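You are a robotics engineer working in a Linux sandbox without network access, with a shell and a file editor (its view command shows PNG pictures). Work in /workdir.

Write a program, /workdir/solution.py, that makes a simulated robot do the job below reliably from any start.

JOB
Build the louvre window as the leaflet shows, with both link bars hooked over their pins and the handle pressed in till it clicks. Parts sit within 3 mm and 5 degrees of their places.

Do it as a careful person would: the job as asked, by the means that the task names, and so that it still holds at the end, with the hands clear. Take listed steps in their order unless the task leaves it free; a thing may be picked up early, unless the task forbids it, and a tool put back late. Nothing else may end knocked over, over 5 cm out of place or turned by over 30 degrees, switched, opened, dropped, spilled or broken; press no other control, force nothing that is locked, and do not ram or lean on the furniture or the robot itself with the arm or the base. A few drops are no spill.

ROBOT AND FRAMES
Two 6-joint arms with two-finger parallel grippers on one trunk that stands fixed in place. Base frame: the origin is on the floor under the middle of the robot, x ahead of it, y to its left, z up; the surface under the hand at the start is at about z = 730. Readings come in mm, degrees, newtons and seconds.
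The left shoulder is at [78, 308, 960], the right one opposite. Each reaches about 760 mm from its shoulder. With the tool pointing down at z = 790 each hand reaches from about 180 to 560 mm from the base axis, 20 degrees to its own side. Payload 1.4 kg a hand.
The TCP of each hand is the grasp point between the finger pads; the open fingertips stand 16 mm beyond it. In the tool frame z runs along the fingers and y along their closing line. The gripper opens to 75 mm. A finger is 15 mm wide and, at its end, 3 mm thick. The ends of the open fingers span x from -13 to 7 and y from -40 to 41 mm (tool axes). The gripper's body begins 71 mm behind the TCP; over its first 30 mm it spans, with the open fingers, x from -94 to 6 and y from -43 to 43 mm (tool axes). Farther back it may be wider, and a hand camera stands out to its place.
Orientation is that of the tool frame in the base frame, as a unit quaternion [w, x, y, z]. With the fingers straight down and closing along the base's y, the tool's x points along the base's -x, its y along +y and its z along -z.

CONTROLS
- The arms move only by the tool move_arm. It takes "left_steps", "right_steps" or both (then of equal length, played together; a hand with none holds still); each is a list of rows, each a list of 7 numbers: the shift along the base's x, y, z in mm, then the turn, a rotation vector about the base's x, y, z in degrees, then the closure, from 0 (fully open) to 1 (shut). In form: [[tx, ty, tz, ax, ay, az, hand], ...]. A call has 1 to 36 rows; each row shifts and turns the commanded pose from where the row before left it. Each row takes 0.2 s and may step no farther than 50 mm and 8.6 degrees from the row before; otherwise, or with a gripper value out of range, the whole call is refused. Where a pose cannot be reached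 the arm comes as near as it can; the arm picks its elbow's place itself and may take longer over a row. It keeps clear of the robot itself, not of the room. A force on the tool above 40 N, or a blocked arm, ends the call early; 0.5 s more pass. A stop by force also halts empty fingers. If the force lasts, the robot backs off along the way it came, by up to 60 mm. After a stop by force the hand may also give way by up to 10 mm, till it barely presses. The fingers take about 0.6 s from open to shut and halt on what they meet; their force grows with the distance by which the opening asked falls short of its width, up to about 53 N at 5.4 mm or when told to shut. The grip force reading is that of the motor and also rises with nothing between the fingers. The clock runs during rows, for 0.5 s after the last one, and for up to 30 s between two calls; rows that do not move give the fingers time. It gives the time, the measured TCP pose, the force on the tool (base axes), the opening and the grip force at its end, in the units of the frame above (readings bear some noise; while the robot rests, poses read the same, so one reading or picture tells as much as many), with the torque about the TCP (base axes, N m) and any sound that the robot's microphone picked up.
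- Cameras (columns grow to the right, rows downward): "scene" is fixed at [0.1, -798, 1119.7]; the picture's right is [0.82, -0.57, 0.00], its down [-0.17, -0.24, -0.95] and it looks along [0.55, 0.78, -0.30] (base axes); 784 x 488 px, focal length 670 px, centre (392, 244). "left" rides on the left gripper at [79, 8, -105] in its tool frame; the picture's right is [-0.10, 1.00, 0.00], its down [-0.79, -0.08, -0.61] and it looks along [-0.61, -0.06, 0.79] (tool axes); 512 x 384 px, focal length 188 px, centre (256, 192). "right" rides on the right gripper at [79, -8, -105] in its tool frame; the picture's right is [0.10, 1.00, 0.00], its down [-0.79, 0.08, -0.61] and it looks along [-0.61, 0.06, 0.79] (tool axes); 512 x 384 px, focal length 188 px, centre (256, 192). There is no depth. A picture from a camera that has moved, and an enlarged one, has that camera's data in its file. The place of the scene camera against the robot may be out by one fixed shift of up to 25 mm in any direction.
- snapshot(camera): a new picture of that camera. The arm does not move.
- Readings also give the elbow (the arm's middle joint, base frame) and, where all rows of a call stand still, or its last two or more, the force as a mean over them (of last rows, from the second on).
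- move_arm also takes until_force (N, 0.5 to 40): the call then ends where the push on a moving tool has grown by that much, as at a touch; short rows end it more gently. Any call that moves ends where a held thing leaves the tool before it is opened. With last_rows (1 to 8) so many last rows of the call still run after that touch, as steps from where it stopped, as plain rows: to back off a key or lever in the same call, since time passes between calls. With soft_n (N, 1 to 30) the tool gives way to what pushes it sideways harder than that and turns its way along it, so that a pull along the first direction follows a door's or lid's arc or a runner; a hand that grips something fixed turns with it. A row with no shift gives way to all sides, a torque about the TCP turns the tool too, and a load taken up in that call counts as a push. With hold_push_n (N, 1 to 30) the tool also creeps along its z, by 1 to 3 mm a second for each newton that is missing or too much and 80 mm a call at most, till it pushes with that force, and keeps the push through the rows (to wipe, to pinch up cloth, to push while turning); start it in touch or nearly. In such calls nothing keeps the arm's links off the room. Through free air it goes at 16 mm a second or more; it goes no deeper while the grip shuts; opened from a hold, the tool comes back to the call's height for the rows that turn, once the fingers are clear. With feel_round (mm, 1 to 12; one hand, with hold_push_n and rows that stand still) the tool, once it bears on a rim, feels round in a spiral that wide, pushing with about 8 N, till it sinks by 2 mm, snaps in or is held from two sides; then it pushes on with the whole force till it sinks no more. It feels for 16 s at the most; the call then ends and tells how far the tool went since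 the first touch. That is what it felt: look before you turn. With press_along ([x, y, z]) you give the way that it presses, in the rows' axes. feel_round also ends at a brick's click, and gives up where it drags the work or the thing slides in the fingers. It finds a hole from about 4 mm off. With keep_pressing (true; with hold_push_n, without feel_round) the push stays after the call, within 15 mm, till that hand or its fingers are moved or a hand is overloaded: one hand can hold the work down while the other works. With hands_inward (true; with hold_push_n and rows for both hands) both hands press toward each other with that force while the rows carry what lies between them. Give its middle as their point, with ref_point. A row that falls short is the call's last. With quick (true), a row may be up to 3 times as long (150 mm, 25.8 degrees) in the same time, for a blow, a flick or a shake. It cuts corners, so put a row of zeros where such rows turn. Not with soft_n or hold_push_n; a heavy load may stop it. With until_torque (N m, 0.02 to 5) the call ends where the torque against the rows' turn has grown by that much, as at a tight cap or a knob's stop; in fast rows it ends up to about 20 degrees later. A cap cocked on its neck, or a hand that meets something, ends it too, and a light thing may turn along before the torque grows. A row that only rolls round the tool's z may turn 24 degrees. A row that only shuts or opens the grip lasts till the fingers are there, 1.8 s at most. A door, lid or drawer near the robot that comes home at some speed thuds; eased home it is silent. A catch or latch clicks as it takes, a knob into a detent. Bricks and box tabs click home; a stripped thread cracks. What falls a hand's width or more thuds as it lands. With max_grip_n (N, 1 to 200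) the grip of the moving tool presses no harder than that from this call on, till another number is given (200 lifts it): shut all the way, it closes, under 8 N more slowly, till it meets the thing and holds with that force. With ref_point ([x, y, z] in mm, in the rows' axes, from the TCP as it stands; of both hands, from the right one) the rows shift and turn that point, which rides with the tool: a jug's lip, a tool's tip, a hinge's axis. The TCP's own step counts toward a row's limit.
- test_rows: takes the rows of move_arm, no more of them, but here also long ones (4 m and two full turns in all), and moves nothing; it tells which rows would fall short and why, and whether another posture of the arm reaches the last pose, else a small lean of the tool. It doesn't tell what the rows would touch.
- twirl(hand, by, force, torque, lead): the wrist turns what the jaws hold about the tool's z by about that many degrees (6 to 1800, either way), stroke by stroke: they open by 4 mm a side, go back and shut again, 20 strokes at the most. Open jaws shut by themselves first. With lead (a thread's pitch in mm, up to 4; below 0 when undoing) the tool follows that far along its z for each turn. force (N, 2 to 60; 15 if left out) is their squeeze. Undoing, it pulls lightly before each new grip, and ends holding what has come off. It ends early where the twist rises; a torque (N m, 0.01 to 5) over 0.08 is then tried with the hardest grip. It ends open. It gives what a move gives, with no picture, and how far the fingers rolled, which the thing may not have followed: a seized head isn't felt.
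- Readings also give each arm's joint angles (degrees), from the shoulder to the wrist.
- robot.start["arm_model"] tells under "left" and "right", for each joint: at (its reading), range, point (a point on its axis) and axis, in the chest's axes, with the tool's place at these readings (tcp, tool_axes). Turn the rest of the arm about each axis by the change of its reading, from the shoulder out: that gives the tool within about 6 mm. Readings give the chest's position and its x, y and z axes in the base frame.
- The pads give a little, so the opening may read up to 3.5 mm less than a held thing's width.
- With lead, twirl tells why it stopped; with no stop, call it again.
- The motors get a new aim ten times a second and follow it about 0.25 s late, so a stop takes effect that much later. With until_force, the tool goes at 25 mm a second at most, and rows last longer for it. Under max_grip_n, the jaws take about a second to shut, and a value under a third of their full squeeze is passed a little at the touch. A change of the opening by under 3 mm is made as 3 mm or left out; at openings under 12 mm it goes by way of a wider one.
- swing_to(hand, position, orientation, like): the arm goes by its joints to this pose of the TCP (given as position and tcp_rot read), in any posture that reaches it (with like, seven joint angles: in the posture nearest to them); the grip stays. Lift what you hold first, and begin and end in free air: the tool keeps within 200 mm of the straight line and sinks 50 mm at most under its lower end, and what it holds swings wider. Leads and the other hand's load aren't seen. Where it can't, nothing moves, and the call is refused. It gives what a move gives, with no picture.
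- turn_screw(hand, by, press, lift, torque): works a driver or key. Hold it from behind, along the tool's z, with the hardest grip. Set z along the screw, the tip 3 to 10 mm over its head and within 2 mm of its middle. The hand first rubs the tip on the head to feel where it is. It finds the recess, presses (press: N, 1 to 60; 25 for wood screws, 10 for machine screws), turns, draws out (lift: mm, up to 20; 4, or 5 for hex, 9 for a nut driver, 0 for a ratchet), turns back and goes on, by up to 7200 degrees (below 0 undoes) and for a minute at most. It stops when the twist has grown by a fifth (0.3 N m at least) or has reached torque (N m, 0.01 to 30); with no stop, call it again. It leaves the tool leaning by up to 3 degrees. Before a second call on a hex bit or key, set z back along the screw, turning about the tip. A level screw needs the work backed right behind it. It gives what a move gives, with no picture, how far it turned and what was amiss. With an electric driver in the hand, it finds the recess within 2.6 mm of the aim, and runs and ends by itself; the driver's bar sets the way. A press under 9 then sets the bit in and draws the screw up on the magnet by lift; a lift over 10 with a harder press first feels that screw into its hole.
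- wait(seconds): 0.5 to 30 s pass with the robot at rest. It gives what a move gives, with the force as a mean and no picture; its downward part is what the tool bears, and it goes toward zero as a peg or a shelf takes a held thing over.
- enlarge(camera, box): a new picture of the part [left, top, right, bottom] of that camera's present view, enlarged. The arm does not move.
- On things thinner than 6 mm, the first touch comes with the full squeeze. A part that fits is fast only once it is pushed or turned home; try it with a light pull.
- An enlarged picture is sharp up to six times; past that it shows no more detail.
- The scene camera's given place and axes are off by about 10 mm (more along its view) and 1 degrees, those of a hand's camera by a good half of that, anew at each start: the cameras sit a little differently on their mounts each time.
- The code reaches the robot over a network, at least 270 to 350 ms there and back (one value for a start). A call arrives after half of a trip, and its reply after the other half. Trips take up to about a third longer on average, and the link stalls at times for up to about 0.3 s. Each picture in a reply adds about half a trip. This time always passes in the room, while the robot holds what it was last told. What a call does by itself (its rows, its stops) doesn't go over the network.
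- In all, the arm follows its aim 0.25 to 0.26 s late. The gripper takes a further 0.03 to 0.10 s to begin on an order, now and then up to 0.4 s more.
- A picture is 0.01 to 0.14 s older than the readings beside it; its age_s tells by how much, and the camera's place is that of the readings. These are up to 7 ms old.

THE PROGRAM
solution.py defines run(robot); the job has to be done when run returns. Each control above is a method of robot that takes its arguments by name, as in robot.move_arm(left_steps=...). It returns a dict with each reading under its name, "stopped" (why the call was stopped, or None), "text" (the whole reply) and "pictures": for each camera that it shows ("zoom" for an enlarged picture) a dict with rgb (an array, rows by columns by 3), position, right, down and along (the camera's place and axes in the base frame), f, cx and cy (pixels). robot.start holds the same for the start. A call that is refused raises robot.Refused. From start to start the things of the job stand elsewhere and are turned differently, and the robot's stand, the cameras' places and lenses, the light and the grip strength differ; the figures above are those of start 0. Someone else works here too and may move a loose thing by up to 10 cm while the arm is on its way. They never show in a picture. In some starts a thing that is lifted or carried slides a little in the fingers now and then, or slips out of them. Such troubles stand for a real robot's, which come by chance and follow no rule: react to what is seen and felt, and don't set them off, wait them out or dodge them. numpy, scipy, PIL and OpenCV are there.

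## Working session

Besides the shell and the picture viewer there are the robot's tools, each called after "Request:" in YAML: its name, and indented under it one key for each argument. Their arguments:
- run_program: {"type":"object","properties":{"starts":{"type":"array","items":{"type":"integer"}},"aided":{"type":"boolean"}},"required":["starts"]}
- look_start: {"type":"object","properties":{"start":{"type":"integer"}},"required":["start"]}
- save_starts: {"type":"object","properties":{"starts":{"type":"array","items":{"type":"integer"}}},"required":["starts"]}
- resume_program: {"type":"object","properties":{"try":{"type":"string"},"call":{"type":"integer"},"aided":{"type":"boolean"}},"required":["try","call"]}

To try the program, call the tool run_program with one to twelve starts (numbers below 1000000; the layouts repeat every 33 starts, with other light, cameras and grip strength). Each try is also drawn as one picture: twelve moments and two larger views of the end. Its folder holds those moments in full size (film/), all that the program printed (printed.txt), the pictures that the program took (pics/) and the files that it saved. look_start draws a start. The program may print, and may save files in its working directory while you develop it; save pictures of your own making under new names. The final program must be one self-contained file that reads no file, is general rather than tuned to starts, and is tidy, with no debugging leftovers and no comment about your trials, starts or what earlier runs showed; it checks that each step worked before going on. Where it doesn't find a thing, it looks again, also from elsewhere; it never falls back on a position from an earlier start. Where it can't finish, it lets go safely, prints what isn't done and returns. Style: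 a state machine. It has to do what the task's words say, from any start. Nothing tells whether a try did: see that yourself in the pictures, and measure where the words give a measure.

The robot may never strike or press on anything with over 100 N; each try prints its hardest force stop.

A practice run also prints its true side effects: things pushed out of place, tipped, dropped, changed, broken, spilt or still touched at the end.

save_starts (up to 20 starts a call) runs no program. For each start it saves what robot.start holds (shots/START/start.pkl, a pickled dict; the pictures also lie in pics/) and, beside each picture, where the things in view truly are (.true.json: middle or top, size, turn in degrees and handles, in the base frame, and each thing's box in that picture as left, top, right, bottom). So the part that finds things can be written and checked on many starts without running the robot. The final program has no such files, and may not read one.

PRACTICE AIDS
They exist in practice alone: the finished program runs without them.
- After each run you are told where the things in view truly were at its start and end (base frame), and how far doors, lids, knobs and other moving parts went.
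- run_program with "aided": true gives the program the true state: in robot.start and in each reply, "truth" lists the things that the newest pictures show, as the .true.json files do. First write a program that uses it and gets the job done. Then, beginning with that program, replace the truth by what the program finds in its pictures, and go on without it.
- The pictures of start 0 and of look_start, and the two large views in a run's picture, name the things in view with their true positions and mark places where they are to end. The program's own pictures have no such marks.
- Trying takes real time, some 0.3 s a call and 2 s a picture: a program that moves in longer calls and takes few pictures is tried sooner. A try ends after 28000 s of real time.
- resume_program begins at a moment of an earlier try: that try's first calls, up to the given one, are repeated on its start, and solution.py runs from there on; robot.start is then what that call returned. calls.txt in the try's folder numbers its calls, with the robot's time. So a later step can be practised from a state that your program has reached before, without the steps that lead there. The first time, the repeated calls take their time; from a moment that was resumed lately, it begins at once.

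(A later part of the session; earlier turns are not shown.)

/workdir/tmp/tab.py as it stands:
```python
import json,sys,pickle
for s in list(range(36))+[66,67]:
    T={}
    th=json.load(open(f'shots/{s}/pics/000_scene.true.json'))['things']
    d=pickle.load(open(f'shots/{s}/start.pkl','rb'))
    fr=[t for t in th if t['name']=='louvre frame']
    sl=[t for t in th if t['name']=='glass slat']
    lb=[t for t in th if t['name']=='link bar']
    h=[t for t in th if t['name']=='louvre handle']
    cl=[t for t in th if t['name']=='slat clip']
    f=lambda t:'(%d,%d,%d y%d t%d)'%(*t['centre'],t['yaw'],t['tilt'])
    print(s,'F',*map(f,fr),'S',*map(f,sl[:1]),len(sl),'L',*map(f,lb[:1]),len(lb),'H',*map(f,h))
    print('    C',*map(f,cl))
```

```bash
cd /workdir; cat solution.py; cat dev/vis.py; cat dev/calib.py; cat tmp/d1.py; cat tmp/showlog.py
```

```text
import sys; sys.path.insert(0,'/workdir/dev')
from base import *
def run(robot):
    sys.stdout=open('out.txt','w'); log=[]
    A=Looker(robot,'right')
    def jrow(qs,tag,g=1.0,**kw):
        rows=[]
        for q in qs:
            p,R,_=fk('right',q); rows+=A.rows(p,R,g,step=49,turn=8.5)
        A.r=robot.move_arm(right_steps=rows,**kw); rec(qs[-1],tag)
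    def rec(q,tag):
        log.append((tag,np.array(q),{k:v for k,v in A.r.items() if k!='truth'})); pickle.dump(log,open('dyn.pkl','wb'))
    fr=[t for t in robot.start['truth'] if t['name']=='louvre frame'][0]['centre']
    p=np.array([fr[0],fr[1]-20,880.]); R=Rz(60)@DOWN
    swing(A,p,R); q0=ik('right',p,R); rec(q0,'swing')
    for d in (2,2.2,2.4,2.6,2.3,2.0,1.7,1.4,1.1,.8,.5,.2,0,-.2,-.4): jrow([q0+d],'step')
    for k in range(3): A.r=robot.wait(seconds=2); rec(q0-.4,'wait')
    for d in (0,.3,.6,.9,1.2,1.5): jrow([q0+d]*3,'step3')
    A.g=1
    A.go([p[0],p[1],770],R); A.snap('free')
    for z in (755,745,735,725,715,705,695,705,725,745,765):
        A.go([p[0],p[1],z],R,step=5,hold=3); rec(ik('right',A.p,A.R),'press')
        if z in (745,715,695): A.snap('press%d'%z)
    A.go([p[0],p[1],720],R,step=5,until_force=6); rec(ik('right',A.p,A.R),'until'); print(A.r['text'])
    A.r=robot.wait(seconds=1); rec(ik('right',A.p,A.R),'wait')
    A.go(A.p+[0,0,30],R,step=10,hold=2); rec(ik('right',A.p,A.R),'up30')
    for d in ([0,0,-60],):
        A.go(A.p+d,R,step=5,until_force=12); rec(ik('right',A.p,A.R),'until')
    A.r=robot.move_arm(right_steps=[[0,0,0,0,0,0,1]]*8,hold_push_n=20); rec(ik('right',A.p,A.R),'push20'); print(A.r['text'])
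    A.r=robot.wait(seconds=1); rec(ik('right',A.p,A.R),'wait')
    A.go(A.p+[0,0,60],R,step=10,hold=2); rec(ik('right',A.p,A.R),'up60')
import numpy as np, cv2
from scipy.spatial import ConvexHull
from kin import Rx,Ry,Rz
def unit(v):
    v=np.asarray(v,float); return v/(np.linalg.norm(v,axis=-1,keepdims=True)+1e-12)
def pose(R=np.eye(3),p=(0,0,0)):
    T=np.eye(4);T[:3,:3]=R;T[:3,3]=p;return T
def inv(T): return pose(T[:3,:3].T,-T[:3,:3].T@T[:3,3])
def put(T,P): return np.asarray(P,float)@T[:3,:3].T+T[:3,3]
def spin(w): return cv2.Rodrigues(np.radians(np.asarray(w,float)))[0]
def turn_of(R):
    from scipy.spatial.transform import Rotation
    return np.degrees(Rotation.from_matrix(R).as_rotvec())
def nudge(T,x,about=None):
    c=T[:3,3] if about is None else about; R=spin(x[3:])
    return pose(R@T[:3,:3],c+R@(T[:3,3]-c)+x[:3])
def gap(A,B): return np.r_[A[:3,3]-B[:3,3],turn_of(A[:3,:3]@B[:3,:3].T)]
def box(x,y,z): return np.array([[a,b,c] for a in x for b in y for c in z],float)
def rod(axis,centre,rings,n=24):
    a=np.arange(n)*2*np.pi/n
    P=np.vstack([np.c_[centre[0]+r*np.cos(a),centre[1]+r*np.sin(a),np.full(n,h)] for h,r in rings])
    return P[:,{0:[2,0,1],1:[0,2,1],2:[0,1,2]}[axis]]
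class Shape:
    def __init__(s,solids,step,wires=()):
        s.solids=[np.asarray(v,float) for v in solids]; s.planes=[]; rows=[]
        for k,V in enumerate(s.solids):
            H=ConvexHull(V); E=H.equations
            s.planes.append(E[np.unique(np.round(E,5),axis=0,return_index=True)[1]])
            for i,(tri,nb) in enumerate(zip(H.simplices,H.neighbors)):
                for c,j in enumerate(nb):
                    cos=E[i,:3]@E[j,:3]
                    if j<i or cos>0.99999: continue
                    a,b=V[np.delete(tri,c)]
                    rows+=s.along(a,b,step,E[i,:3],E[j,:3],cos>0.9,k)
        for loop,n in wires:
            for a,b in zip(loop[:-1],loop[1:]): rows+=s.along(np.array(a,float),np.array(b,float),step/2,n,n,False,-1)
        A=np.array(rows); P,na,nb=A[:,:3],A[:,6:9],A[:,9:12]
        t=A[:,3:6]; drop=np.zeros(len(A),bool)
        for n1,n2 in ((na,nb),(nb,na)):
            out=unit(n2-n1*np.sum(n1*n2,1,keepdims=True))
            drop|=s.inside(P+0.05*out-0.05*n1)&~s.inside(P+0.05*out+0.05*n1)&(A[:,13]>=0)
        drop|=s.inside(P+0.05*unit(na+nb))
        A=A[~drop]; s.P,s.t,s.na,s.nb,s.smooth,s.part,s.len=A[:,:3],A[:,3:6],A[:,6:9],A[:,9:12],A[:,12]>0,A[:,13].astype(int),A[:,14]
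    @staticmethod
    def along(a,b,step,na,nb,smooth,k):
        L=np.linalg.norm(b-a); n=max(1,int(round(L/step)))
        return [[*(a+(b-a)*(i+.5)/n),*((b-a)/L),*na,*nb,smooth,k,L/n] for i in range(n)]
    def inside(s,P):
        return np.any([(P@E[:,:3].T+E[:,3]<0).all(1) for E in s.planes],0)
    def hides(s,eye,P,slack=0.3):
        hit=np.zeros(len(P),bool); D=P-eye; end=1-slack/np.linalg.norm(D,axis=1)
        for E in s.planes:
            den=D@E[:,:3].T; num=-(E[:,:3]@eye+E[:,3]+0.02)
            t=num/np.where(np.abs(den)<1e-9,1e-9,den)
            hit|=np.maximum(np.where(den<0,t,-9).max(1),0)<np.minimum(np.where(den>=0,t,9).min(1),end)
        return hit
    def seen(s,eye):
        D=unit(eye-s.P); a=np.sum(D*s.na,1); b=np.sum(D*s.nb,1)
        rim=(a>0)!=(b>0); i=np.flatnonzero(np.where(s.smooth,rim,(a>0)|(b>0)))
        i=i[~s.hides(eye,s.P[i])]
        return i,rim[i]
class View:
    def __init__(s,pic):
        s.rgb=pic['rgb']; s.f,s.c=pic['f'],np.array([pic['cx']-.5,pic['cy']-.5])
        R=np.array([pic['right'],pic['down'],pic['along']]).T; U,_,Vt=np.linalg.svd(R)
        s.T=pose(U@Vt,pic['position']); s.T0=s.T.copy()
        s.lens=np.zeros(4); s.img=s.rgb.astype(np.float32); s.free=np.ones(s.rgb.shape[:2],np.uint8)
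    def px(s,P,T=None):
        Q=put(inv(s.T if T is None else T),P); m=Q[...,:2]/np.maximum(Q[...,2:],1); r2=np.minimum((m*m).sum(-1,keepdims=True),4); return (m*(1+s.lens[0]+s.lens[1]*r2)+s.lens[2:])*s.f+s.c
    def rays(s,uv): 
        uv=np.asarray(uv,float); return np.concatenate([(uv-s.c)/s.f,np.ones(uv.shape[:-1]+(1,))],-1)@s.T[:3,:3].T
    def at_height(s,uv,z):
        d=s.rays(uv); return s.T[:3,3]+d*((z-s.T[2,3])/d[...,2:])
    def usable(s,uv,m=2):
        h,w=s.free.shape; ok=(uv[...,0]>m)&(uv[...,0]<w-1-m)&(uv[...,1]>m)&(uv[...,1]<h-1-m)
        i=np.where(ok[...,None],uv,0).round().astype(int); return ok&(s.free[i[...,1],i[...,0]]>0)
def sample(img,uv):
    uv=uv.astype(np.float32); sh=uv.shape[:-1]; m=uv.reshape(sh[0],-1,2)
    return cv2.remap(img,m[...,0],m[...,1],cv2.INTER_LINEAR,borderMode=cv2.BORDER_REPLICATE).reshape(sh+img.shape[2:])
def outline(view,shape,T,others=()):
    eye=view.T[:3,3]; i,rim=shape.seen(put(inv(T),eye)); P=put(T,shape.P[i]); t=shape.t[i]@T[:3,:3].T
    uv=view.px(P); d=view.px(P+t*0.5)-uv; L=np.linalg.norm(d,axis=1)*2*shape.len[i]
    keep=view.usable(uv)&((P-eye)@view.T[:3,2]>20)&(L>0.5)
    for S,To in others: keep[keep]=~S.hides(put(inv(To),eye),put(inv(To),P[keep]))
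    d=unit(d); n=np.c_[-d[:,1],d[:,0]]
    out=view.px(P+unit(shape.na[i]+shape.nb[i])@T[:3,:3].T*0.5)-uv
    n*=np.where(np.sum(out*n,1)<0,-1,1)[:,None]
    return i[keep],uv[keep],n[keep],L[keep],rim[keep]
def edges(view,uv,n,L,reach,floor=3.0):
    st=max(0.5,reach/16); o=np.arange(-np.ceil(reach/st)-2,np.ceil(reach/st)+3)*st
    t=np.c_[-n[:,1],n[:,0]]*np.clip(L,1,8)[:,None]
    G=uv[:,None,None]+o[None,:,None,None]*n[:,None,None]+np.array([-.33,0,.33])[None,None,:,None]*t[:,None,None]
    prof=sample(view.img,G).mean(2); g=np.linalg.norm(prof[:,2:]-prof[:,:-2],axis=2)/1.73*(8/np.sqrt(prof.mean((1,2))+4))[:,None]
    g[:,1:-1]=g[:,1:-1]*.5+(g[:,2:]+g[:,:-2])*.25
    a,b,c=g[:,:-2],g[:,1:-1],g[:,2:]; peak=(b>=a)&(b>c)&(b>floor)
    off=o[2:-2]+st*0.5*(a-c)/np.minimum(a-2*b+c,-1e-6)
    sc=np.where(peak,np.minimum(b,25)**0.7*np.exp(-0.5*(o[2:-2]/(0.7*reach))**2),0)
    k=sc.argmax(1); r=np.arange(len(k))
    return np.where(sc[r,k]>0,off[r,k],np.nan),b[r,k]
def jac(view,P,n,about):
    Q=put(inv(view.T),P); g=np.c_[n,-(n*Q[:,:2]).sum(1)/Q[:,2]]*(view.f/Q[:,2:])@view.T[:3,:3].T
    return np.c_[g,np.radians(np.cross(P-about,g))]
def fit_cam(view,things,reaches=(8,6,4,3,2,2),sig=(15,15,15,5,5,5)):
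    T0=view.T.copy(); W=np.diag(1/np.array(sig,float)**2)
    for reach in reaches:
        H=W.copy(); g=-W@gap(view.T,T0); tot=good=0
        for S,T in things:
            i,uv,n,L,rim=outline(view,S,T)
            if not len(i): continue
            d,amp=edges(view,uv,n,L,reach); k=np.isfinite(d); J=-jac(view,put(T,S.P[i[k]]),n[k],view.T[:3,3]); d=d[k]
            w=np.minimum(amp[k]/15,1)/(1+(d/(reach*0.3))**2)**2
            H+=J.T@(J*w[:,None]); g+=J.T@(w*d); tot+=len(i); good+=(np.abs(d)<0.7).sum()
        view.T=nudge(view.T,np.linalg.solve(H,g))
    return good/max(tot,1),tot
def draw(view,things,scale=2,gam=0.7,col=(0,255,0),im=None):
    if im is None: im=cv2.resize((255*(view.rgb/255.)**gam).astype('uint8'),None,fx=scale,fy=scale,interpolation=cv2.INTER_CUBIC)
    for S,T in things:
        i,uv,n,L,rim=outline(view,S,T)
        for p in (uv+.5)*scale-.5: cv2.circle(im,tuple(int(round(a*16)) for a in p),14,col,-1,cv2.LINE_AA,4)
    return im
def show(ims,cols,path='/workdir/tmp/s1.png'):
    H=max(i.shape[0] for i in ims);W=max(i.shape[1] for i in ims); S=np.zeros((H*((len(ims)+cols-1)//cols),W*cols,3),'uint8')
    for k,i in enumerate(ims): S[(k//cols)*H:(k//cols)*H+i.shape[0],(k%cols)*W:(k%cols)*W+i.shape[1]]=i
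    cv2.imwrite(path,S[...,::-1])
from vis import *
from scipy.spatial import cKDTree
def frame_shape(g,step=8):
    X,Y,H,xi,xa,yi,sx,sw,sl,sp,bx,by,br,bh,hr,ha=[g[k] for k in 'X Y H xi xa yi sx sw sl sp bx by br bh hr ha'.split()]
    S=[box((s*xa,s*X),(-Y,Y),(0,H)) for s in(-1,1)]+[box((-xa,xa),(s*yi,s*Y),(0,H)) for s in(-1,1)]+[box((s*xi,s*xa),(-yi,yi),(0,ha)) for s in(-1,1)]
    S.append(rod(2,(bx,by),[(H,br),(bh,br)]))
    up=np.array([0,0,1.]); W=[]
    for s in(-1,1):
        for y in(-sp,0,sp):
            W.append(([(s*sx+a*sw,y+b*sl,ha) for a,b in((-1,-1),(1,-1),(1,1),(-1,1),(-1,-1))],up))
    a=np.linspace(0,2*np.pi,13); W.append((np.c_[bx+hr*np.cos(a),by+hr*np.sin(a),0*a+bh],up))
    return Shape(S,step,W)
FG=dict(X=150,Y=153,H=44,xi=110,xa=128,yi=135,sx=119,sw=4.0,sl=8,sp=88,bx=139,by=-44,br=9.5,bh=61,hr=5,ha=44)
def finger_mask(v,side):
    h,w=v.free.shape; U,V=np.meshgrid(np.arange(w),np.arange(h)); u=(U-v.c[0])/v.f; y=(V-v.c[1])/v.f
    dark=(v.rgb.max(2)<110)&(np.ptp(v.rgb,axis=2)<25)&(y>-0.2)
    m=cv2.morphologyEx(dark.astype('uint8'),cv2.MORPH_OPEN,np.ones((5,5)))|(y>0.42)
    n,lab=cv2.connectedComponents(m.astype('uint8')); m=np.isin(lab,np.unique(lab[-1][lab[-1]>0]))
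    v.free=(cv2.dilate(m.astype('uint8'),np.ones((7,7)))==0).astype('uint8')
def bundle(make,g,free,obs,reach,iters=3,verbose=True):
    """obs: list of (view,T): each view has its own free pose."""
    for it in range(iters):
        S=make(g); D=[]
        for k in free:
            g2=dict(g); g2[k]+=0.01; S2=make(g2)
            j=cKDTree(np.c_[S2.P,np.abs(S2.t)*5]).query(np.c_[S.P,np.abs(S.t)*5])[1]; d=(S2.P[j]-S.P)/0.01; d[np.abs(d).max(1)>5]=0; D.append(d)
        D=np.array(D); H=np.eye(len(free))*1e-2; b=np.zeros(len(free)); res=[]
        for v,T in obs:
            fit_cam(v,[(S,T)],(reach,reach),sig=(99,)*6)
            i,uv,n,L,rim=outline(v,S,T); d,amp=edges(v,uv,n,L,reach); k=np.isfinite(d); i=i[k]; d=d[k]
            J=jac(v,put(T,S.P[i]),n[k],v.T[:3,3]); G=np.einsum('knj,nj->nk',D[:,i]@T[:3,:3].T,J[:,:3])
            w=np.minimum(amp[k]/15,1)/(1+(d/(reach*.3))**2)**2; sw=np.sqrt(w)[:,None]
            Q=np.linalg.qr(J*sw)[0]; G=G*sw; r=d*sw[:,0]; G-=Q@(Q.T@G); r-=Q@(Q.T@r)
            H+=G.T@G; b+=G.T@r; res.append(np.median(np.abs(d)))
        x=np.linalg.solve(H,b)
        for k,a in zip(free,x): g[k]+=a
    if verbose: print('res',np.round(np.median(res),3),{k:round(float(g[k]),2) for k in free},np.round(np.sqrt(np.diag(np.linalg.inv(H)))*.4,2))
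    return g
def coarse(v,things,pan=7,rolls=(-4,0,4)):
    z=v.f/188; best=[]; T0=v.T.copy()
    im=cv2.GaussianBlur(v.img,(0,0),1.2*z); gx=cv2.Sobel(im,-1,1,0)/8*z; gy=cv2.Sobel(im,-1,0,1)/8*z
    O=[(S,T,*outline(v,S,T)) for S,T in things]; P=np.vstack([put(o[1],o[0].P[o[2]]) for o in O]); n=np.vstack([o[4] for o in O])
    if len(P)<20: return 0,0
    C=[T0@pose(Rx(a)@Ry(b)@Rz(c)) for a in np.arange(-pan,pan+.1,1) for b in np.arange(-pan,pan+.1,1) for c in rolls]
    uv=np.array([v.px(P,T) for T in C]); s=np.linalg.norm(sample(gx,uv)*n[None,:,:1]+sample(gy,uv)*n[None,:,1:],axis=2)
    s=(np.minimum(s,10)*v.usable(uv)).mean(1)
    for k in np.argsort(-s)[:12:2]:
        v.T=C[k]; q=fit_cam(v,things,np.array((6,5,4,3,2,1.5,1.5))*np.sqrt(z)); best.append((q,v.T))
    q,v.T=max(best,key=lambda b:b[0][0]); return q
def clip_shape(g,step=3):
    G=type('G',(),g)
    S=[box((G.x0,G.x1),(-G.w,G.w),(0,90)),box((G.x1,G.bx),(-G.bw,G.bw),(G.b0,G.b1)),
       np.vstack([box((G.t0,G.t1),(-G.tw,G.tw),(G.tz,G.b0)),box((G.t0+G.cx,G.t1-G.cx),(G.cy-G.tw,G.tw-G.cy),(G.tip,))]),
       rod(0,(0,G.pz),[(G.x1,G.r0),(G.p1,G.r0)]),rod(0,(0,G.pz),[(G.p1,G.r1),(G.p2,G.r1)]),rod(0,(0,G.pz),[(G.p2,G.r2),(G.p3,G.r2)])]
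    n=np.array([-1.,0,0]); W=[([(G.x0,-G.sw,82),(G.x0,-G.sw,G.fl),(G.x0,G.sw,G.fl),(G.x0,G.sw,82)],n)]
    return Shape(S,step,W)
CG=dict(x0=-16.5,x1=1.5,w=6,bx=15.5,bw=8,b0=44,b1=54,t0=7,t1=15,tw=7.5,tz=21,tip=16,cx=2,cy=2.5,pz=78,r0=5,p1=4,r1=3,p2=10,r2=5,p3=12.5,sw=3,fl=4)
import sys,pickle; sys.path.insert(0,'dev')
from base import *
np.set_printoptions(suppress=True,linewidth=220,precision=2,floatmode='fixed')
L=pickle.load(open(sys.argv[1],'rb')); q0=L[0][1]
for tag,qc,r in L:
    p=np.array(r['right_position']); q=ik('right',p,q2R(r['right_tcp_rot'])); F=r.get('right_mean force',r['right_contact_force']); tau=jacobian('right',q).T@np.r_[F,r['right_ft_torque']]
    if tag.startswith('step') or tag=='swing': print(tag,'%.1f'%(qc-q0)[0],'q-q0',q-q0,'tau',tau)
    else: print(tag,'zc %.0f'%fk('right',qc)[0][2],np.round(p,1).tolist(),'q-qc',q-qc,'tau',tau,'F',np.round(F).tolist(),r['stopped'] or '')
import sys,pickle; sys.path.insert(0,'tmp')
from PIL import Image, ImageDraw
import numpy as np
L=pickle.load(open(sys.argv[1],'rb')); idx=[int(a) for a in sys.argv[4:]] or range(len(L))
cols=int(sys.argv[2]); gam=float(sys.argv[3])
ims=[]
for k in idx:
    a=(255*(L[k]['pic']['rgb']/255.)**gam).astype('uint8'); i=Image.fromarray(a); ImageDraw.Draw(i).text((4,4),'%d %s'%(k,L[k]['tag']),fill=(255,255,0)); ims.append(i)
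W=max(i.width for i in ims);H=max(i.height for i in ims)
S=Image.new('RGB',(W*cols,H*((len(ims)+cols-1)//cols)))
for k,i in enumerate(ims): S.paste(i,((k%cols)*W,(k//cols)*H))
S.save('tmp/s1.png')
```

View /workdir/start0/pics/000_scene.png

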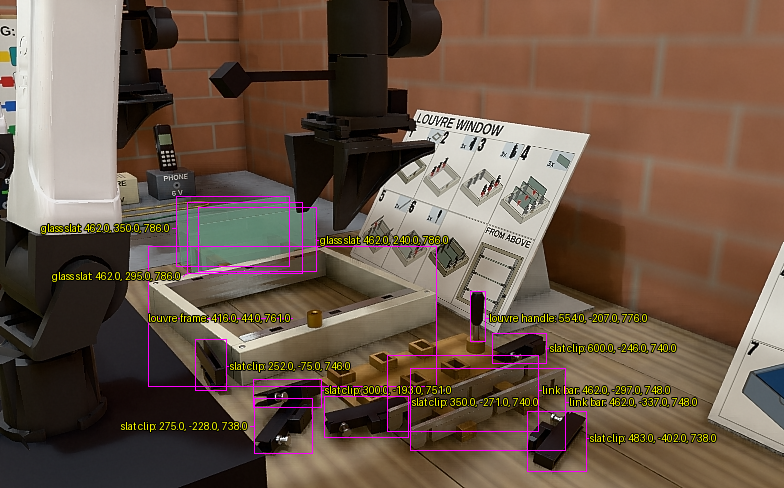

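```bash
cd /workdir; python tmp/showlog.py runs/008_start7/log_right.pkl 3 0.8 0 2 4 6 10 12 14 7 1; python tmp/tab.py | head -50
```

```text
0 F (416,44,761 y-86 t0) S (462,350,786 y0 t0) 3 L (462,-297,748 y-90 t0) 2 H (554,-207,776 y90 t0)
    C (600,-246,740 y-78 t85) (252,-75,746 y-98 t90) (300,-193,751 y-62 t76) (350,-271,740 y-101 t90) (275,-228,738 y-48 t89) (483,-402,738 y110 t90)
1 F (453,34,761 y-83 t0) S (512,350,786 y0 t0) 3 L (512,-297,748 y-90 t0) 2 H (604,-207,776 y90 t0)
    C (573,-198,744 y179 t90) (508,-460,738 y174 t90) (322,-225,738 y-81 t90) (444,-372,738 y72 t90) (629,-258,742 y121 t90) (461,-205,749 y-89 t90)
2 F (434,39,761 y-97 t0) S (462,350,786 y0 t0) 3 L (462,-297,748 y-90 t0) 2 H (554,-207,776 y90 t0)
    C (371,-278,748 y-63 t85) (318,-188,739 y-46 t94) (299,-290,738 y-92 t90) (596,-235,742 y78 t96) (515,-426,738 y111 t90) (312,-254,752 y-102 t78)
3 F (418,104,761 y-83 t0) S (462,400,786 y0 t0) 3 L (462,-247,748 y-90 t6) 2 H (557,-156,776 y90 t5)
    C (550,-324,738 y72 t90) (484,-403,738 y160 t90) (543,-180,752 y-154 t90) (278,-128,738 y-48 t90) (640,-220,738 y-151 t90) (559,-234,761 y175 t65)
4 F (350,145,761 y-92 t0) S (362,450,786 y0 t0) 3 L (362,-197,748 y-90 t0) 2 H (454,-107,776 y90 t0)
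    C (204,-165,738 y-167 t90) (229,-73,738 y159 t90) (482,-154,743 y111 t92) (221,-138,749 y-59 t93) (295,-307,738 y-121 t90) (362,-87,744 y1 t90)
5 F (464,49,761 y-85 t0) S (512,350,786 y0 t0) 3 L (512,-297,748 y-90 t0) 2 H (604,-207,776 y90 t0)
    C (635,-409,738 y95 t90) (538,-216,781 y-27 t0) (582,-172,744 y154 t90) (764,-244,738 y-109 t90) (381,-164,740 y150 t88) (307,-277,738 y-35 t90)
6 F (422,39,761 y-87 t0) S (462,350,786 y0 t0) 3 L (462,-297,748 y-90 t0) 2 H (554,-207,776 y90 t0)
    C (306,-152,738 y-106 t90) (320,-411,738 y55 t90) (467,-252,751 y60 t96) (394,-200,781 y-14 t0) (470,-444,738 y55 t90) (305,-221,738 y35 t90)
7 F (393,46,761 y-98 t0) S (462,350,786 y0 t0) 3 L (462,-297,748 y-90 t0) 2 H (554,-207,776 y90 t0)
    C (283,-157,738 y-109 t90) (550,-467,738 y154 t90) (293,-329,738 y-8 t90) (422,-378,738 y134 t90) (430,-418,738 y-46 t90) (262,-274,738 y-23 t90)
8 F (398,-60,761 y-88 t0) S (412,250,786 y0 t0) 3 L (412,-397,748 y-90 t0) 2 H (504,-307,776 y90 t0)
    C (517,-376,741 y76 t90) (350,-511,738 y82 t90) (495,-482,738 y60 t90) (432,-488,738 y-170 t90) (501,-245,740 y91 t90) (238,-383,738 y-147 t90)
9 F (372,47,761 y-86 t0) S (412,350,786 y0 t0) 3 L (412,-297,748 y-90 t0) 2 H (504,-207,776 y90 t0)
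    C (352,-217,744 y1 t90) (277,-182,738 y15 t90) (511,-244,781 y-9 t0) (527,-437,738 y166 t90) (611,-256,738 y-87 t90) (473,-182,744 y170 t90)
10 F (360,-4,761 y-8 t0) S (412,300,786 y0 t0) 3 L (412,-347,748 y-90 t0) 2 H (504,-257,776 y90 t0)
    C (269,-411,738 y2 t90) (477,-453,738 y89 t90) (555,-269,738 y10 t90) (620,-356,738 y11 t90) (259,-280,738 y66 t90) (457,-189,778 y92 t25)
11 F (430,86,761 y-82 t0) S (462,400,786 y0 t0) 3 L (462,-247,748 y-90 t0) 2 H (554,-157,776 y90 t0)
    C (472,-325,738 y84 t90) (290,-337,738 y-2 t90) (285,-240,738 y124 t90) (546,-222,741 y80 t90) (294,-138,738 y105 t90) (599,-188,742 y97 t95)
12 F (415,84,761 y-91 t0) S (462,400,786 y0 t0) 3 L (462,-247,748 y-90 t0) 2 H (554,-157,776 y90 t0)
    C (415,-77,770 y-3 t36) (377,-358,738 y23 t90) (505,-380,738 y41 t90) (277,-228,738 y106 t90) (315,-135,740 y143 t87) (675,-245,738 y125 t90)
13 F (315,-50,761 y-90 t0) S (362,250,786 y0 t0) 3 L (362,-398,748 y-90 t8) 2 H (454,-307,776 y90 t0)
    C (197,-243,738 y-90 t90) (401,-372,745 y94 t90) (467,-537,738 y-134 t90) (236,-533,746 y63 t90) (599,-310,738 y-148 t90) (522,-421,738 y37 t90)
14 F (433,38,761 y-91 t0) S (462,350,786 y0 t0) 3 L (462,-297,748 y-90 t0) 2 H (554,-207,776 y90 t0)
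    C (330,-189,739 y24 t88) (576,-433,738 y-161 t90) (276,-196,738 y-136 t90) (542,-268,741 y90 t90) (468,-202,781 y-19 t0) (459,-380,738 y-85 t90)
15 F (379,97,761 y-89 t0) S (412,400,786 y0 t0) 3 L (412,-247,748 y-90 t0) 2 H (504,-157,776 y90 t0)
    C (461,-123,781 y-116 t0) (455,-375,738 y95 t90) (224,-129,738 y97 t90) (545,-123,738 y-152 t90) (506,-197,744 y-77 t90) (400,-151,781 y123 t0)
16 F (447,109,761 y179 t0) S (462,400,786 y0 t0) 3 L (462,-247,748 y-90 t0) 2 H (554,-157,776 y90 t0)
    C (297,-133,738 y-99 t90) (445,-401,738 y-2 t90) (331,-219,740 y165 t85) (551,-90,740 y-74 t90) (544,-358,738 y102 t90) (304,-86,738 y86 t90)
17 F (341,-70,761 y-92 t0) S (412,250,786 y0 t0) 3 L (412,-397,748 y-90 t0) 2 H (504,-307,776 y90 t0)
    C (349,-476,738 y-95 t90) (569,-473,738 y-57 t90) (285,-356,738 y-177 t90) (526,-370,741 y-111 t88) (462,-292,781 y142 t0) (239,-291,738 y-172 t90)
18 F (419,-27,761 y-91 t0) S (462,300,786 y0 t0) 3 L (462,-348,748 y-90 t11) 2 H (554,-257,776 y90 t0)
    C (278,-247,738 y24 t90) (403,-257,744 y-91 t90) (440,-327,746 y169 t90) (285,-362,738 y91 t90) (469,-473,738 y116 t90) (609,-258,740 y-110 t86)
19 F (343,47,761 y-90 t0) S (412,350,786 y0 t0) 3 L (412,-297,748 y-90 t0) 2 H (504,-207,776 y90 t0)
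    C (383,-393,738 y19 t90) (672,-212,738 y79 t90) (360,-268,748 y-120 t101) (266,-207,739 y-91 t94) (344,-393,738 y-160 t90) (238,-293,738 y-9 t90)
20 F (425,123,761 y-88 t0) S (462,450,786 y0 t0) 3 L (462,-197,748 y-90 t0) 2 H (554,-107,776 y90 t0)
    C (258,-130,738 y3 t90) (375,-298,738 y-87 t90) (307,-208,738 y-3 t90) (292,-102,738 y5 t90) (681,-138,738 y-158 t90) (397,-109,744 y91 t90)
21 F (445,92,761 y-89 t0) S (462,400,786 y0 t0) 3 L (462,-247,748 y-90 t0) 2 H (554,-157,776 y90 t0)
    C (543,-309,746 y4 t90) (463,-190,744 y-179 t90) (384,-337,738 y-15 t90) (501,-394,738 y131 t90) (621,-159,738 y7 t90) (282,-102,738 y90 t90)
22 F (339,13,761 y-87 t0) S (362,350,786 y0 t0) 3 L (362,-297,748 y-90 t0) 2 H (454,-207,776 y90 t0)
    C (247,-240,753 y112 t94) (221,-222,738 y160 t90) (573,-220,738 y-80 t90) (472,-408,738 y73 t90) (430,-242,744 y17 t90) (200,-370,738 y-17 t90)
23 F (407,51,761 y-94 t0) S (462,350,786 y0 t0) 3 L (462,-297,748 y-90 t0) 2 H (554,-207,776 y90 t0)
    C (287,-171,738 y-10 t90) (579,-168,743 y-132 t86) (294,-380,738 y124 t90) (587,-396,738 y116 t90) (290,-248,738 y-86 t90) (462,-198,744 y-1 t90)
24 F (387,75,761 y-90 t0) S (412,400,786 y0 t0) 3 L (412,-247,748 y-90 t0) 2 H (504,-157,776 y90 t0)
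    C (555,-364,738 y91 t90) (257,-139,738 y-26 t90) (362,-157,781 y-50 t0) (217,-362,738 y93 t90) (223,-261,738 y22 t90) (418,-134,752 y-89 t90)Exception ignored on flushing sys.stdout:
BrokenPipeError: [Errno 32] Broken pipe
```

View /workdir/tmp/s1.png

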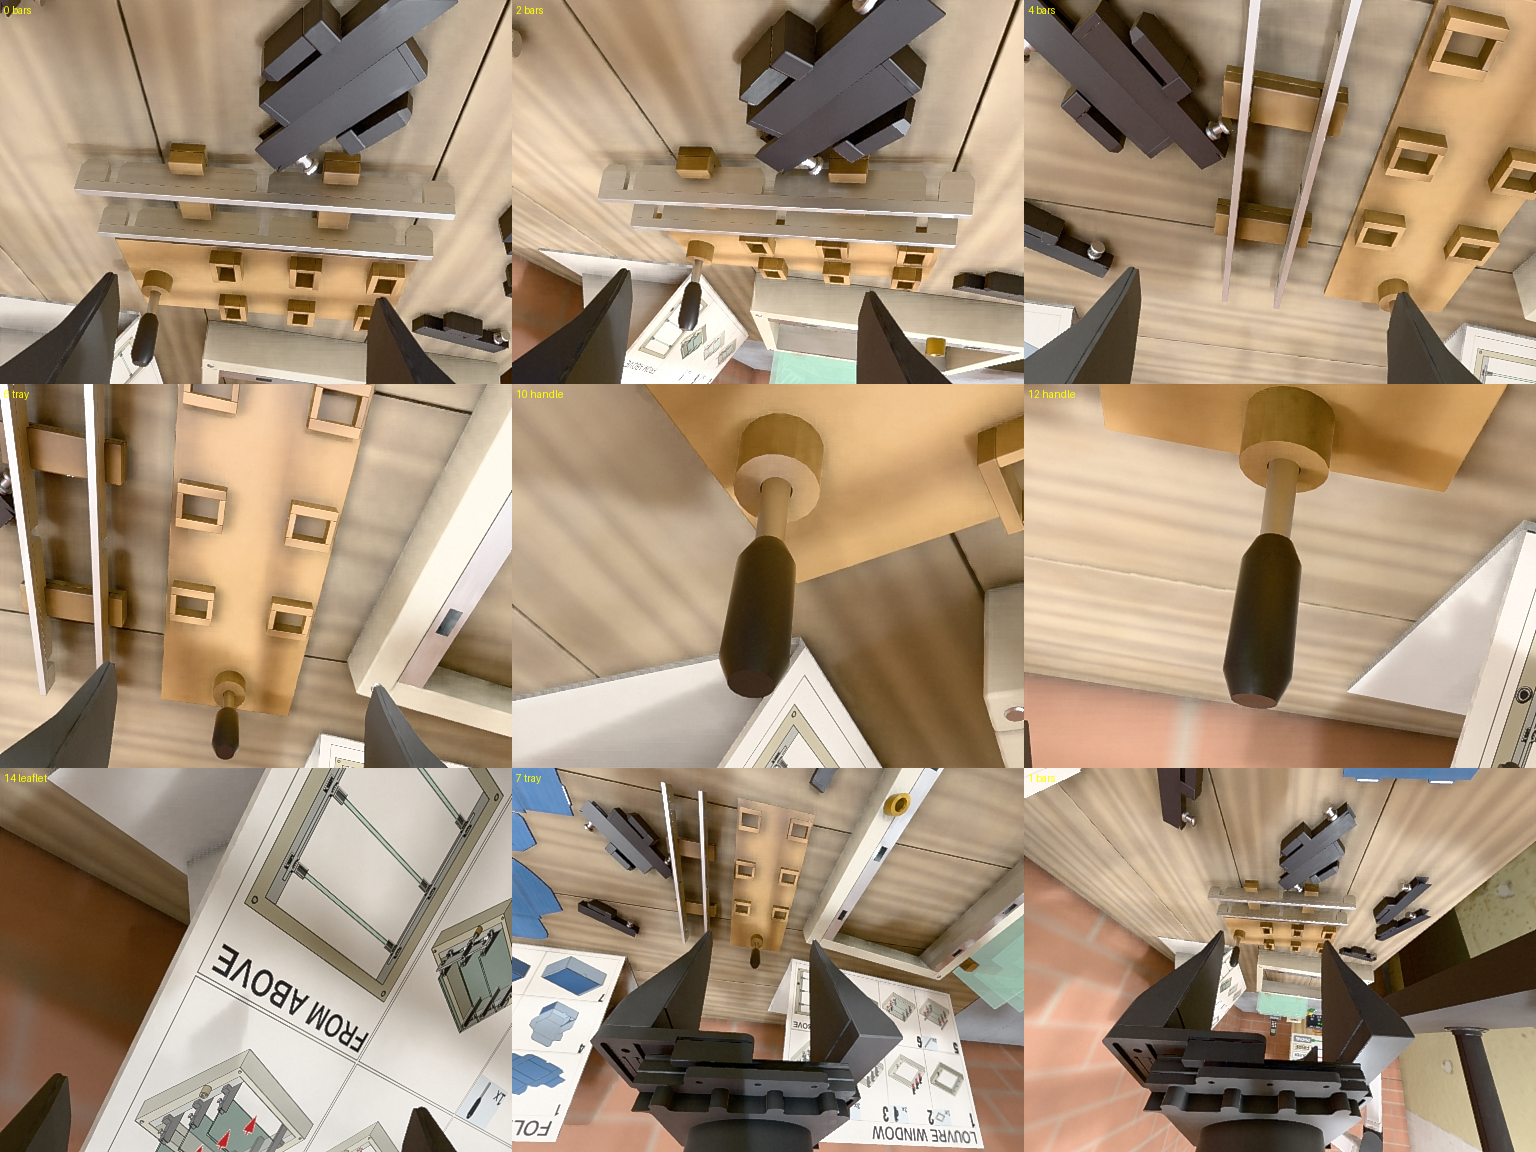

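```bash
cd /workdir; sed -i "s/swing(A,p,R); q0/A.jgo(p,R); q0/" solution.py; grep -n jgo solution.py
```

```text
15:    A.jgo(p,R); q0=ik('right',p,R); rec(q0,'swing')
```

Request:
run_program:
  starts: [19]
  aided: true

```text
start 19: the program ran to its end; ended at 76 s after 49 calls; force stops 0; side effects: none; picture: runs/010_start19/film.png
truly, at the start (base frame, mm): louvre frame middle [343.0, 47.0, 761.0], turned -90.0 degrees; glass slat middle [412.0, 350.0, 786.0], turned 0.0 degrees; glass slat middle [412.0, 295.0, 786.0], turned 0.0 degrees; glass slat middle [412.0, 240.0, 786.0], turned 0.0 degrees; slat clip middle [383.0, -393.0, 738.0], turned 19.0 degrees; slat clip middle [672.0, -212.0, 738.0], turned 79.0 degrees; slat clip middle [360.0, -268.0, 748.0], turned -120.0 degrees; slat clip middle [266.0, -207.0, 739.0], turned -91.0 degrees; slat clip middle [344.0, -393.0, 738.0], turned -160.0 degrees; slat clip middle [238.0, -293.0, 738.0], turned -9.0 degrees; link bar middle [412.0, -297.0, 748.0], turned -90.0 degrees; link bar middle [412.0, -337.0, 748.0], turned -90.0 degrees; louvre handle middle [504.0, -207.0, 776.0], turned 90.0 degrees; blue mailer left inner wall middle [307.0, -495.0, 731.0], turned to 0.0 degrees (shut 90.0, open 0.0); blue mailer left wall top middle [307.0, -526.0, 731.0], turned to 0.0 degrees (shut 90.0, open 0.0); louvre leaflet middle [674.0, 66.0, 863.0], turned -92.0 degrees
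truly, at the end (base frame, mm): louvre frame middle [343.0, 47.0, 761.0], turned -90.0 degrees; glass slat middle [412.0, 350.0, 786.0], turned 0.0 degrees; glass slat middle [412.0, 295.0, 786.0], turned 0.0 degrees; glass slat middle [412.0, 240.0, 786.0], turned 0.0 degrees; slat clip middle [383.0, -393.0, 738.0], turned 19.0 degrees; slat clip middle [672.0, -212.0, 738.0], turned 79.0 degrees; slat clip middle [360.0, -268.0, 748.0], turned -120.0 degrees; slat clip middle [266.0, -207.0, 739.0], turned -91.0 degrees; slat clip middle [344.0, -393.0, 738.0], turned -160.0 degrees; slat clip middle [238.0, -293.0, 738.0], turned -9.0 degrees; link bar middle [412.0, -297.0, 748.0], turned -90.0 degrees; link bar middle [412.0, -337.0, 748.0], turned -90.0 degrees; louvre handle middle [504.0, -207.0, 776.0], turned 90.0 degrees; louvre leaflet middle [674.0, 66.0, 863.0], turned -92.0 degrees; blue mailer left inner wall middle [307.0, -495.0, 731.0], turned to 0.0 degrees (shut 90.0, open 0.0)
truly, parts that move: blue mailer left inner wall turns from 90 (shut) to 0 (open) degrees: 0 at the start, 0 to 0 on the way, 0 at the end; blue mailer left wall top turns from 90 (shut) to 0 (open) degrees: 0 at the start, 0 to 0 on the way, 0 at the end
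```

```bash
cd /workdir; python tmp/d1.py runs/010_start19/dyn.pkl; grep -v "^right go\|^jgo" runs/010_start19/out.txt | cut -c1-600
```

```text
swing 0.0 q-q0 [-11.38 -23.08  30.46  -7.59  -0.54  12.51] tau [-0.19  0.48  0.97  0.56  0.11 -0.01]
step 2.0 q-q0 [ -9.42 -21.49  31.53  -6.63   1.94  14.13] tau [ 0.04 -0.47 -0.47 -0.09 -0.05 -0.04]
step 2.2 q-q0 [ -9.36 -21.60  32.21  -6.90   2.06  14.20] tau [ 0.01 -0.12 -0.01  0.10 -0.08  0.01]
step 2.4 q-q0 [ -9.35 -21.61  32.25  -6.93   2.06  14.21] tau [-0.16  0.06 -0.10 -0.15  0.02 -0.01]
step 2.6 q-q0 [ -9.36 -21.62  32.27  -6.94   2.06  14.20] tau [-0.07 -0.37 -0.40 -0.11 -0.01 -0.05]
step 2.3 q-q0 [ -9.39 -21.42  31.93  -6.48   1.93  14.17] tau [-0.41  0.47  1.17  0.76  0.17 -0.05]
step 2.0 q-q0 [ -9.56 -21.48  31.41  -6.68   1.88  14.13] tau [ 0.17  0.22  0.59  0.42 -0.07 -0.02]
step 1.7 q-q0 [-10.02 -21.47  30.72  -6.68   1.19  13.65] tau [-0.03  0.05  0.63  0.59  0.01  0.02]
step 1.4 q-q0 [-10.43 -21.62  30.81  -7.19   0.69  13.33] tau [-0.03  0.25  0.19  0.01  0.04  0.03]
step 1.1 q-q0 [-10.66 -21.63  30.37  -7.63   0.30  13.34] tau [ 0.24 -0.30 -1.07 -0.81 -0.07  0.04]
step 0.8 q-q0 [-11.03 -21.53  29.70  -7.47  -0.40  13.08] tau [ 0.32  0.97  1.36  0.61 -0.12  0.06]
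step 0.5 q-q0 [-11.27 -21.62  29.12  -7.74  -0.64  12.47] tau [ 0.23  0.04 -0.86 -0.83 -0.06  0.08]
step 0.2 q-q0 [-11.32 -21.64  29.15  -7.76  -0.64  12.43] tau [ 0.13  0.56  0.35 -0.07 -0.04  0.04]
step 0.0 q-q0 [-11.52 -21.80  28.48  -7.77  -0.94  12.38] tau [ 0.00 -0.15 -0.84 -0.70 -0.00  0.04]
step -0.2 q-q0 [-11.81 -21.86  28.04  -7.78  -1.36  12.21] tau [ 0.07  0.24 -0.37 -0.52  0.01  0.05]
step -0.4 q-q0 [-12.22 -21.80  27.55  -7.61  -1.76  11.92] tau [ 0.12  0.15  0.39  0.28 -0.05  0.06]
wait zc 884 [340.6, -73.2, 917.3] q-qc [-11.84 -21.36  27.87  -7.17  -1.36  12.30] tau [ 0.11  0.28  0.33  0.09 -0.04  0.03] F [-1.0, -0.0, -1.0] 
wait zc 884 [340.7, -73.1, 917.5] q-qc [-11.82 -21.44  27.93  -7.26  -1.32  12.32] tau [ 0.14  0.29  0.32  0.10 -0.06  0.05] F [-1.0, 0.0, -1.0] 
wait zc 884 [340.9, -73.1, 917.6] q-qc [-11.84 -21.41  27.86  -7.22  -1.32  12.30] tau [ 0.14  0.27  0.33  0.15 -0.05  0.05] F [-1.0, 0.0, -1.0] 
step3 0.0 q-q0 [-12.05 -21.84  27.60  -7.58  -1.65  11.83] tau [-0.07 -0.34 -0.95 -0.68 -0.01  0.01]
step3 0.3 q-q0 [-11.80 -21.90  28.23  -7.49  -1.16  11.96] tau [ 0.00 -0.16 -0.42 -0.30 -0.03 -0.01]
step3 0.6 q-q0 [-11.42 -21.74  28.68  -7.33  -0.71  12.33] tau [-0.15 -0.37 -0.82 -0.53  0.01 -0.06]
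step3 0.9 q-q0 [-11.06 -21.71  29.29  -7.34  -0.34  12.47] tau [-0.23 -0.33 -0.57 -0.32  0.10 -0.01]
step3 1.2 q-q0 [-10.74 -21.78  30.46  -7.43   0.38  12.79] tau [-0.01 -0.15 -0.35 -0.25 -0.00 -0.03]
step3 1.5 q-q0 [-10.52 -21.69  30.53  -7.35   0.64  13.38] tau [-0.13 -0.29 -0.11  0.09  0.04 -0.04]
press zc 755 [339.3, -70.4, 799.4] q-qc [-11.44 -21.78  28.85  -9.76  -0.95  12.33] tau [ 0.10 -0.38 -0.20  0.07 -0.04  0.05] F [-0.0, 0.0, 1.0] 
press zc 745 [339.7, -70.9, 791.8] q-qc [-11.53 -22.01  29.05  -9.72  -0.96  12.24] tau [ 0.19 -1.06 -0.30  0.36 -0.08  0.04] F [-1.0, -0.0, 4.0] 
press zc 735 [339.6, -71.0, 791.1] q-qc [-11.60 -23.04  28.84  -8.41  -1.11  12.18] tau [ 0.07 -2.76 -0.98  0.72 -0.06  0.04] F [-1.0, -1.0, 9.0] 
press zc 725 [339.7, -71.0, 790.6] q-qc [-11.65 -24.21  28.79  -7.24  -1.22  12.12] tau [ 0.25 -4.40 -1.62  1.08 -0.16  0.05] F [-2.0, -1.0, 14.0] 
press zc 715 [339.8, -71.0, 790.0] q-qc [-11.67 -25.38  28.81  -6.08  -1.22  12.21] tau [ 0.12 -6.00 -2.12  1.56 -0.12  0.05] F [-3.0, -2.0, 20.0] 
press zc 705 [340.0, -71.2, 789.4] q-qc [-11.93 -26.34  28.52  -4.52  -1.70  12.11] tau [ 0.06 -7.68 -2.88  1.84 -0.16  0.06] F [-3.0, -2.0, 25.0] 
press zc 695 [339.8, -70.8, 788.8] q-qc [-11.88 -27.52  28.59  -3.30  -1.74  12.15] tau [-0.00 -9.19 -3.42  2.27 -0.17  0.02] F [-3.0, -3.0, 30.0] 
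press zc 705 [339.8, -71.1, 789.6] q-qc [-11.95 -26.11  28.11  -4.02  -1.82  12.08] tau [-0.08 -8.08 -3.64  1.47 -0.12  0.02] F [-1.0, -1.0, 25.0] 
press zc 725 [339.4, -70.6, 790.6] q-qc [-11.82 -23.76  28.09  -6.46  -1.78  12.06] tau [ 0.07 -5.40 -3.24  0.28 -0.16  0.03] F [1.0, 1.0, 15.0] 
press zc 745 [339.9, -71.1, 791.8] q-qc [-11.94 -21.74  28.64  -9.28  -1.82  11.96] tau [ 0.06 -1.70 -1.32 -0.17 -0.06  0.01] F [1.0, 1.0, 4.0] 
press zc 765 [334.7, -75.0, 797.3] q-qc [-11.93 -20.19  29.21  -9.94  -1.86  11.97] tau [ 0.01  0.45  0.13 -0.18 -0.03 -0.00] F [0.0, 0.0, -2.0] 
until zc 720 [339.4, -71.3, 792.3] q-qc [-11.96 -24.99  28.65  -6.18  -1.88  12.08] tau [-0.07 -0.49 -0.44 -0.09  0.01 -0.04] F [1.0, 0.0, 1.0] stopped in row 6 (right hand): the force on the tool changed by as much as was asked; the commanded pose now lies on the row's line, as far along as the tool got
wait zc 720 [339.4, -71.3, 792.3] q-qc [-11.96 -24.99  28.65  -6.18  -1.88  12.08] tau [ 0.06 -0.09 -0.07  0.02 -0.06  0.02] F [-0.0, 0.0, 0.0] 
up30 zc 750 [338.3, -72.6, 815.4] q-qc [-12.00 -23.78  27.14  -5.26  -1.86  12.03] tau [ 0.07  0.31 -0.12 -0.34  0.00 -0.00] F [1.0, 1.0, -1.0] 
until zc 690 [339.7, -71.3, 791.9] q-qc [-12.01 -29.02  29.25  -2.90  -1.95  12.03] tau [ 0.42 -0.01  0.05  0.08 -0.19  0.04] F [-1.0, 1.0, 0.0] stopped in row 12 (right hand): the force on the tool changed by as much as was asked; the commanded pose now lies on the row's line, as far along as the tool got
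push20 zc 690 [339.6, -70.5, 790.2] q-qc [-11.89 -28.62  29.03  -2.94  -1.88  12.16] tau [-0.16 -3.48 -0.93  1.19  0.05 -0.01] F [-2.0, -2.0, 12.0] 
wait zc 690 [339.6, -70.5, 790.2] q-qc [-11.89 -28.62  29.03  -2.94  -1.88  12.16] tau [-0.04 -5.04 -1.55  1.53 -0.06  0.03] F [-3.0, -2.0, 17.0] 
up60 zc 750 [337.6, -72.1, 810.4] q-qc [-11.91 -23.33  27.68  -6.29  -1.97  11.98] tau [-0.08  0.47  0.02 -0.26  0.02 -0.03] F [1.0, 0.0, -2.0] 
time: 61.9
left_position: [319.6, 97.0, 963.1]
left_tcp_rot: [-0.003, -0.002, 1.0, 0.007]
left_contact_force: [-0.8, 0.1, -0.3]
left_ft_torque: [-0.01, 0.01, 0.03]
left_width: 75.0
left_grasp_force: 0.1
left_joint angles: [34.0, 21.3, 0.0, 83.1, 76.3, 90.5, 34.2]
left_elbow: [156.0, 235.0, 1205.8]
right_position: [339.4, -71.3, 792.3]
right_tcp_rot: [0.015, -0.309, 0.951, 0.023]
right_contact_force: [0.7, 0.2, 1.2]
right_ft_torque: [0.0, 0.04, 0.03]
right_width: 0.0
right_grasp_force: 38.9
right_joint angles: [38.1, 37.6, 0.0, 98.5, 41.4, 88.1, 2.2]
right_elbow: [202.0, -188.1, 1169.0]
right joints allow a turn about the tool's z of: [120.0, -40.0]
chest position: [0.2, 0.0, 960.0]
chest axes: [[1.0, 0.0, 0.0], [0.0, 1.0, 0.0], [0.0, 0.0, 1.0]]
stopped in row 6 (right hand): the force on the tool changed by as much as was asked; the commanded pose now lies on the row's line, as far along as the tool got
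time: 71.3
left_position: [319.6, 97.0, 963.1]
left_tcp_rot: [-0.003, -0.002, 1.0, 0.007]
left_contact_force: [-0.5, 0.0, 0.7]
left_mean force: [-0.12, -0.16, 0.07]
left_ft_torque: [0.01, -0.03, -0.04]
left_width: 75.0
left_grasp_force: 0.1
left_joint angles: [34.0, 21.3, 0.0, 83.1, 76.3, 90.5, 34.2]
left_elbow: [156.0, 235.0, 1205.8]
right_position: [339.6, -70.5, 790.2]
right_tcp_rot: [0.015, -0.309, 0.951, 0.023]
right_contact_force: [-3.2, -2.2, 16.6]
right_mean force: [-2.02, -2.24, 11.9]
right_ft_torque: [-0.09, 0.03, 0.0]
right_width: 0.0
right_grasp_force: 38.8
right_joint angles: [38.2, 37.9, 0.0, 98.5, 41.0, 88.1, 2.2]
right_elbow: [203.0, -187.1, 1168.0]
right joints allow a turn about the tool's z of: [120.0, -120.0]
chest position: [0.0, 0.0, 960.0]
chest axes: [[1.0, 0.0, 0.0002], [0.0, 1.0, 0.0], [-0.0002, 0.0, 1.0]]
```

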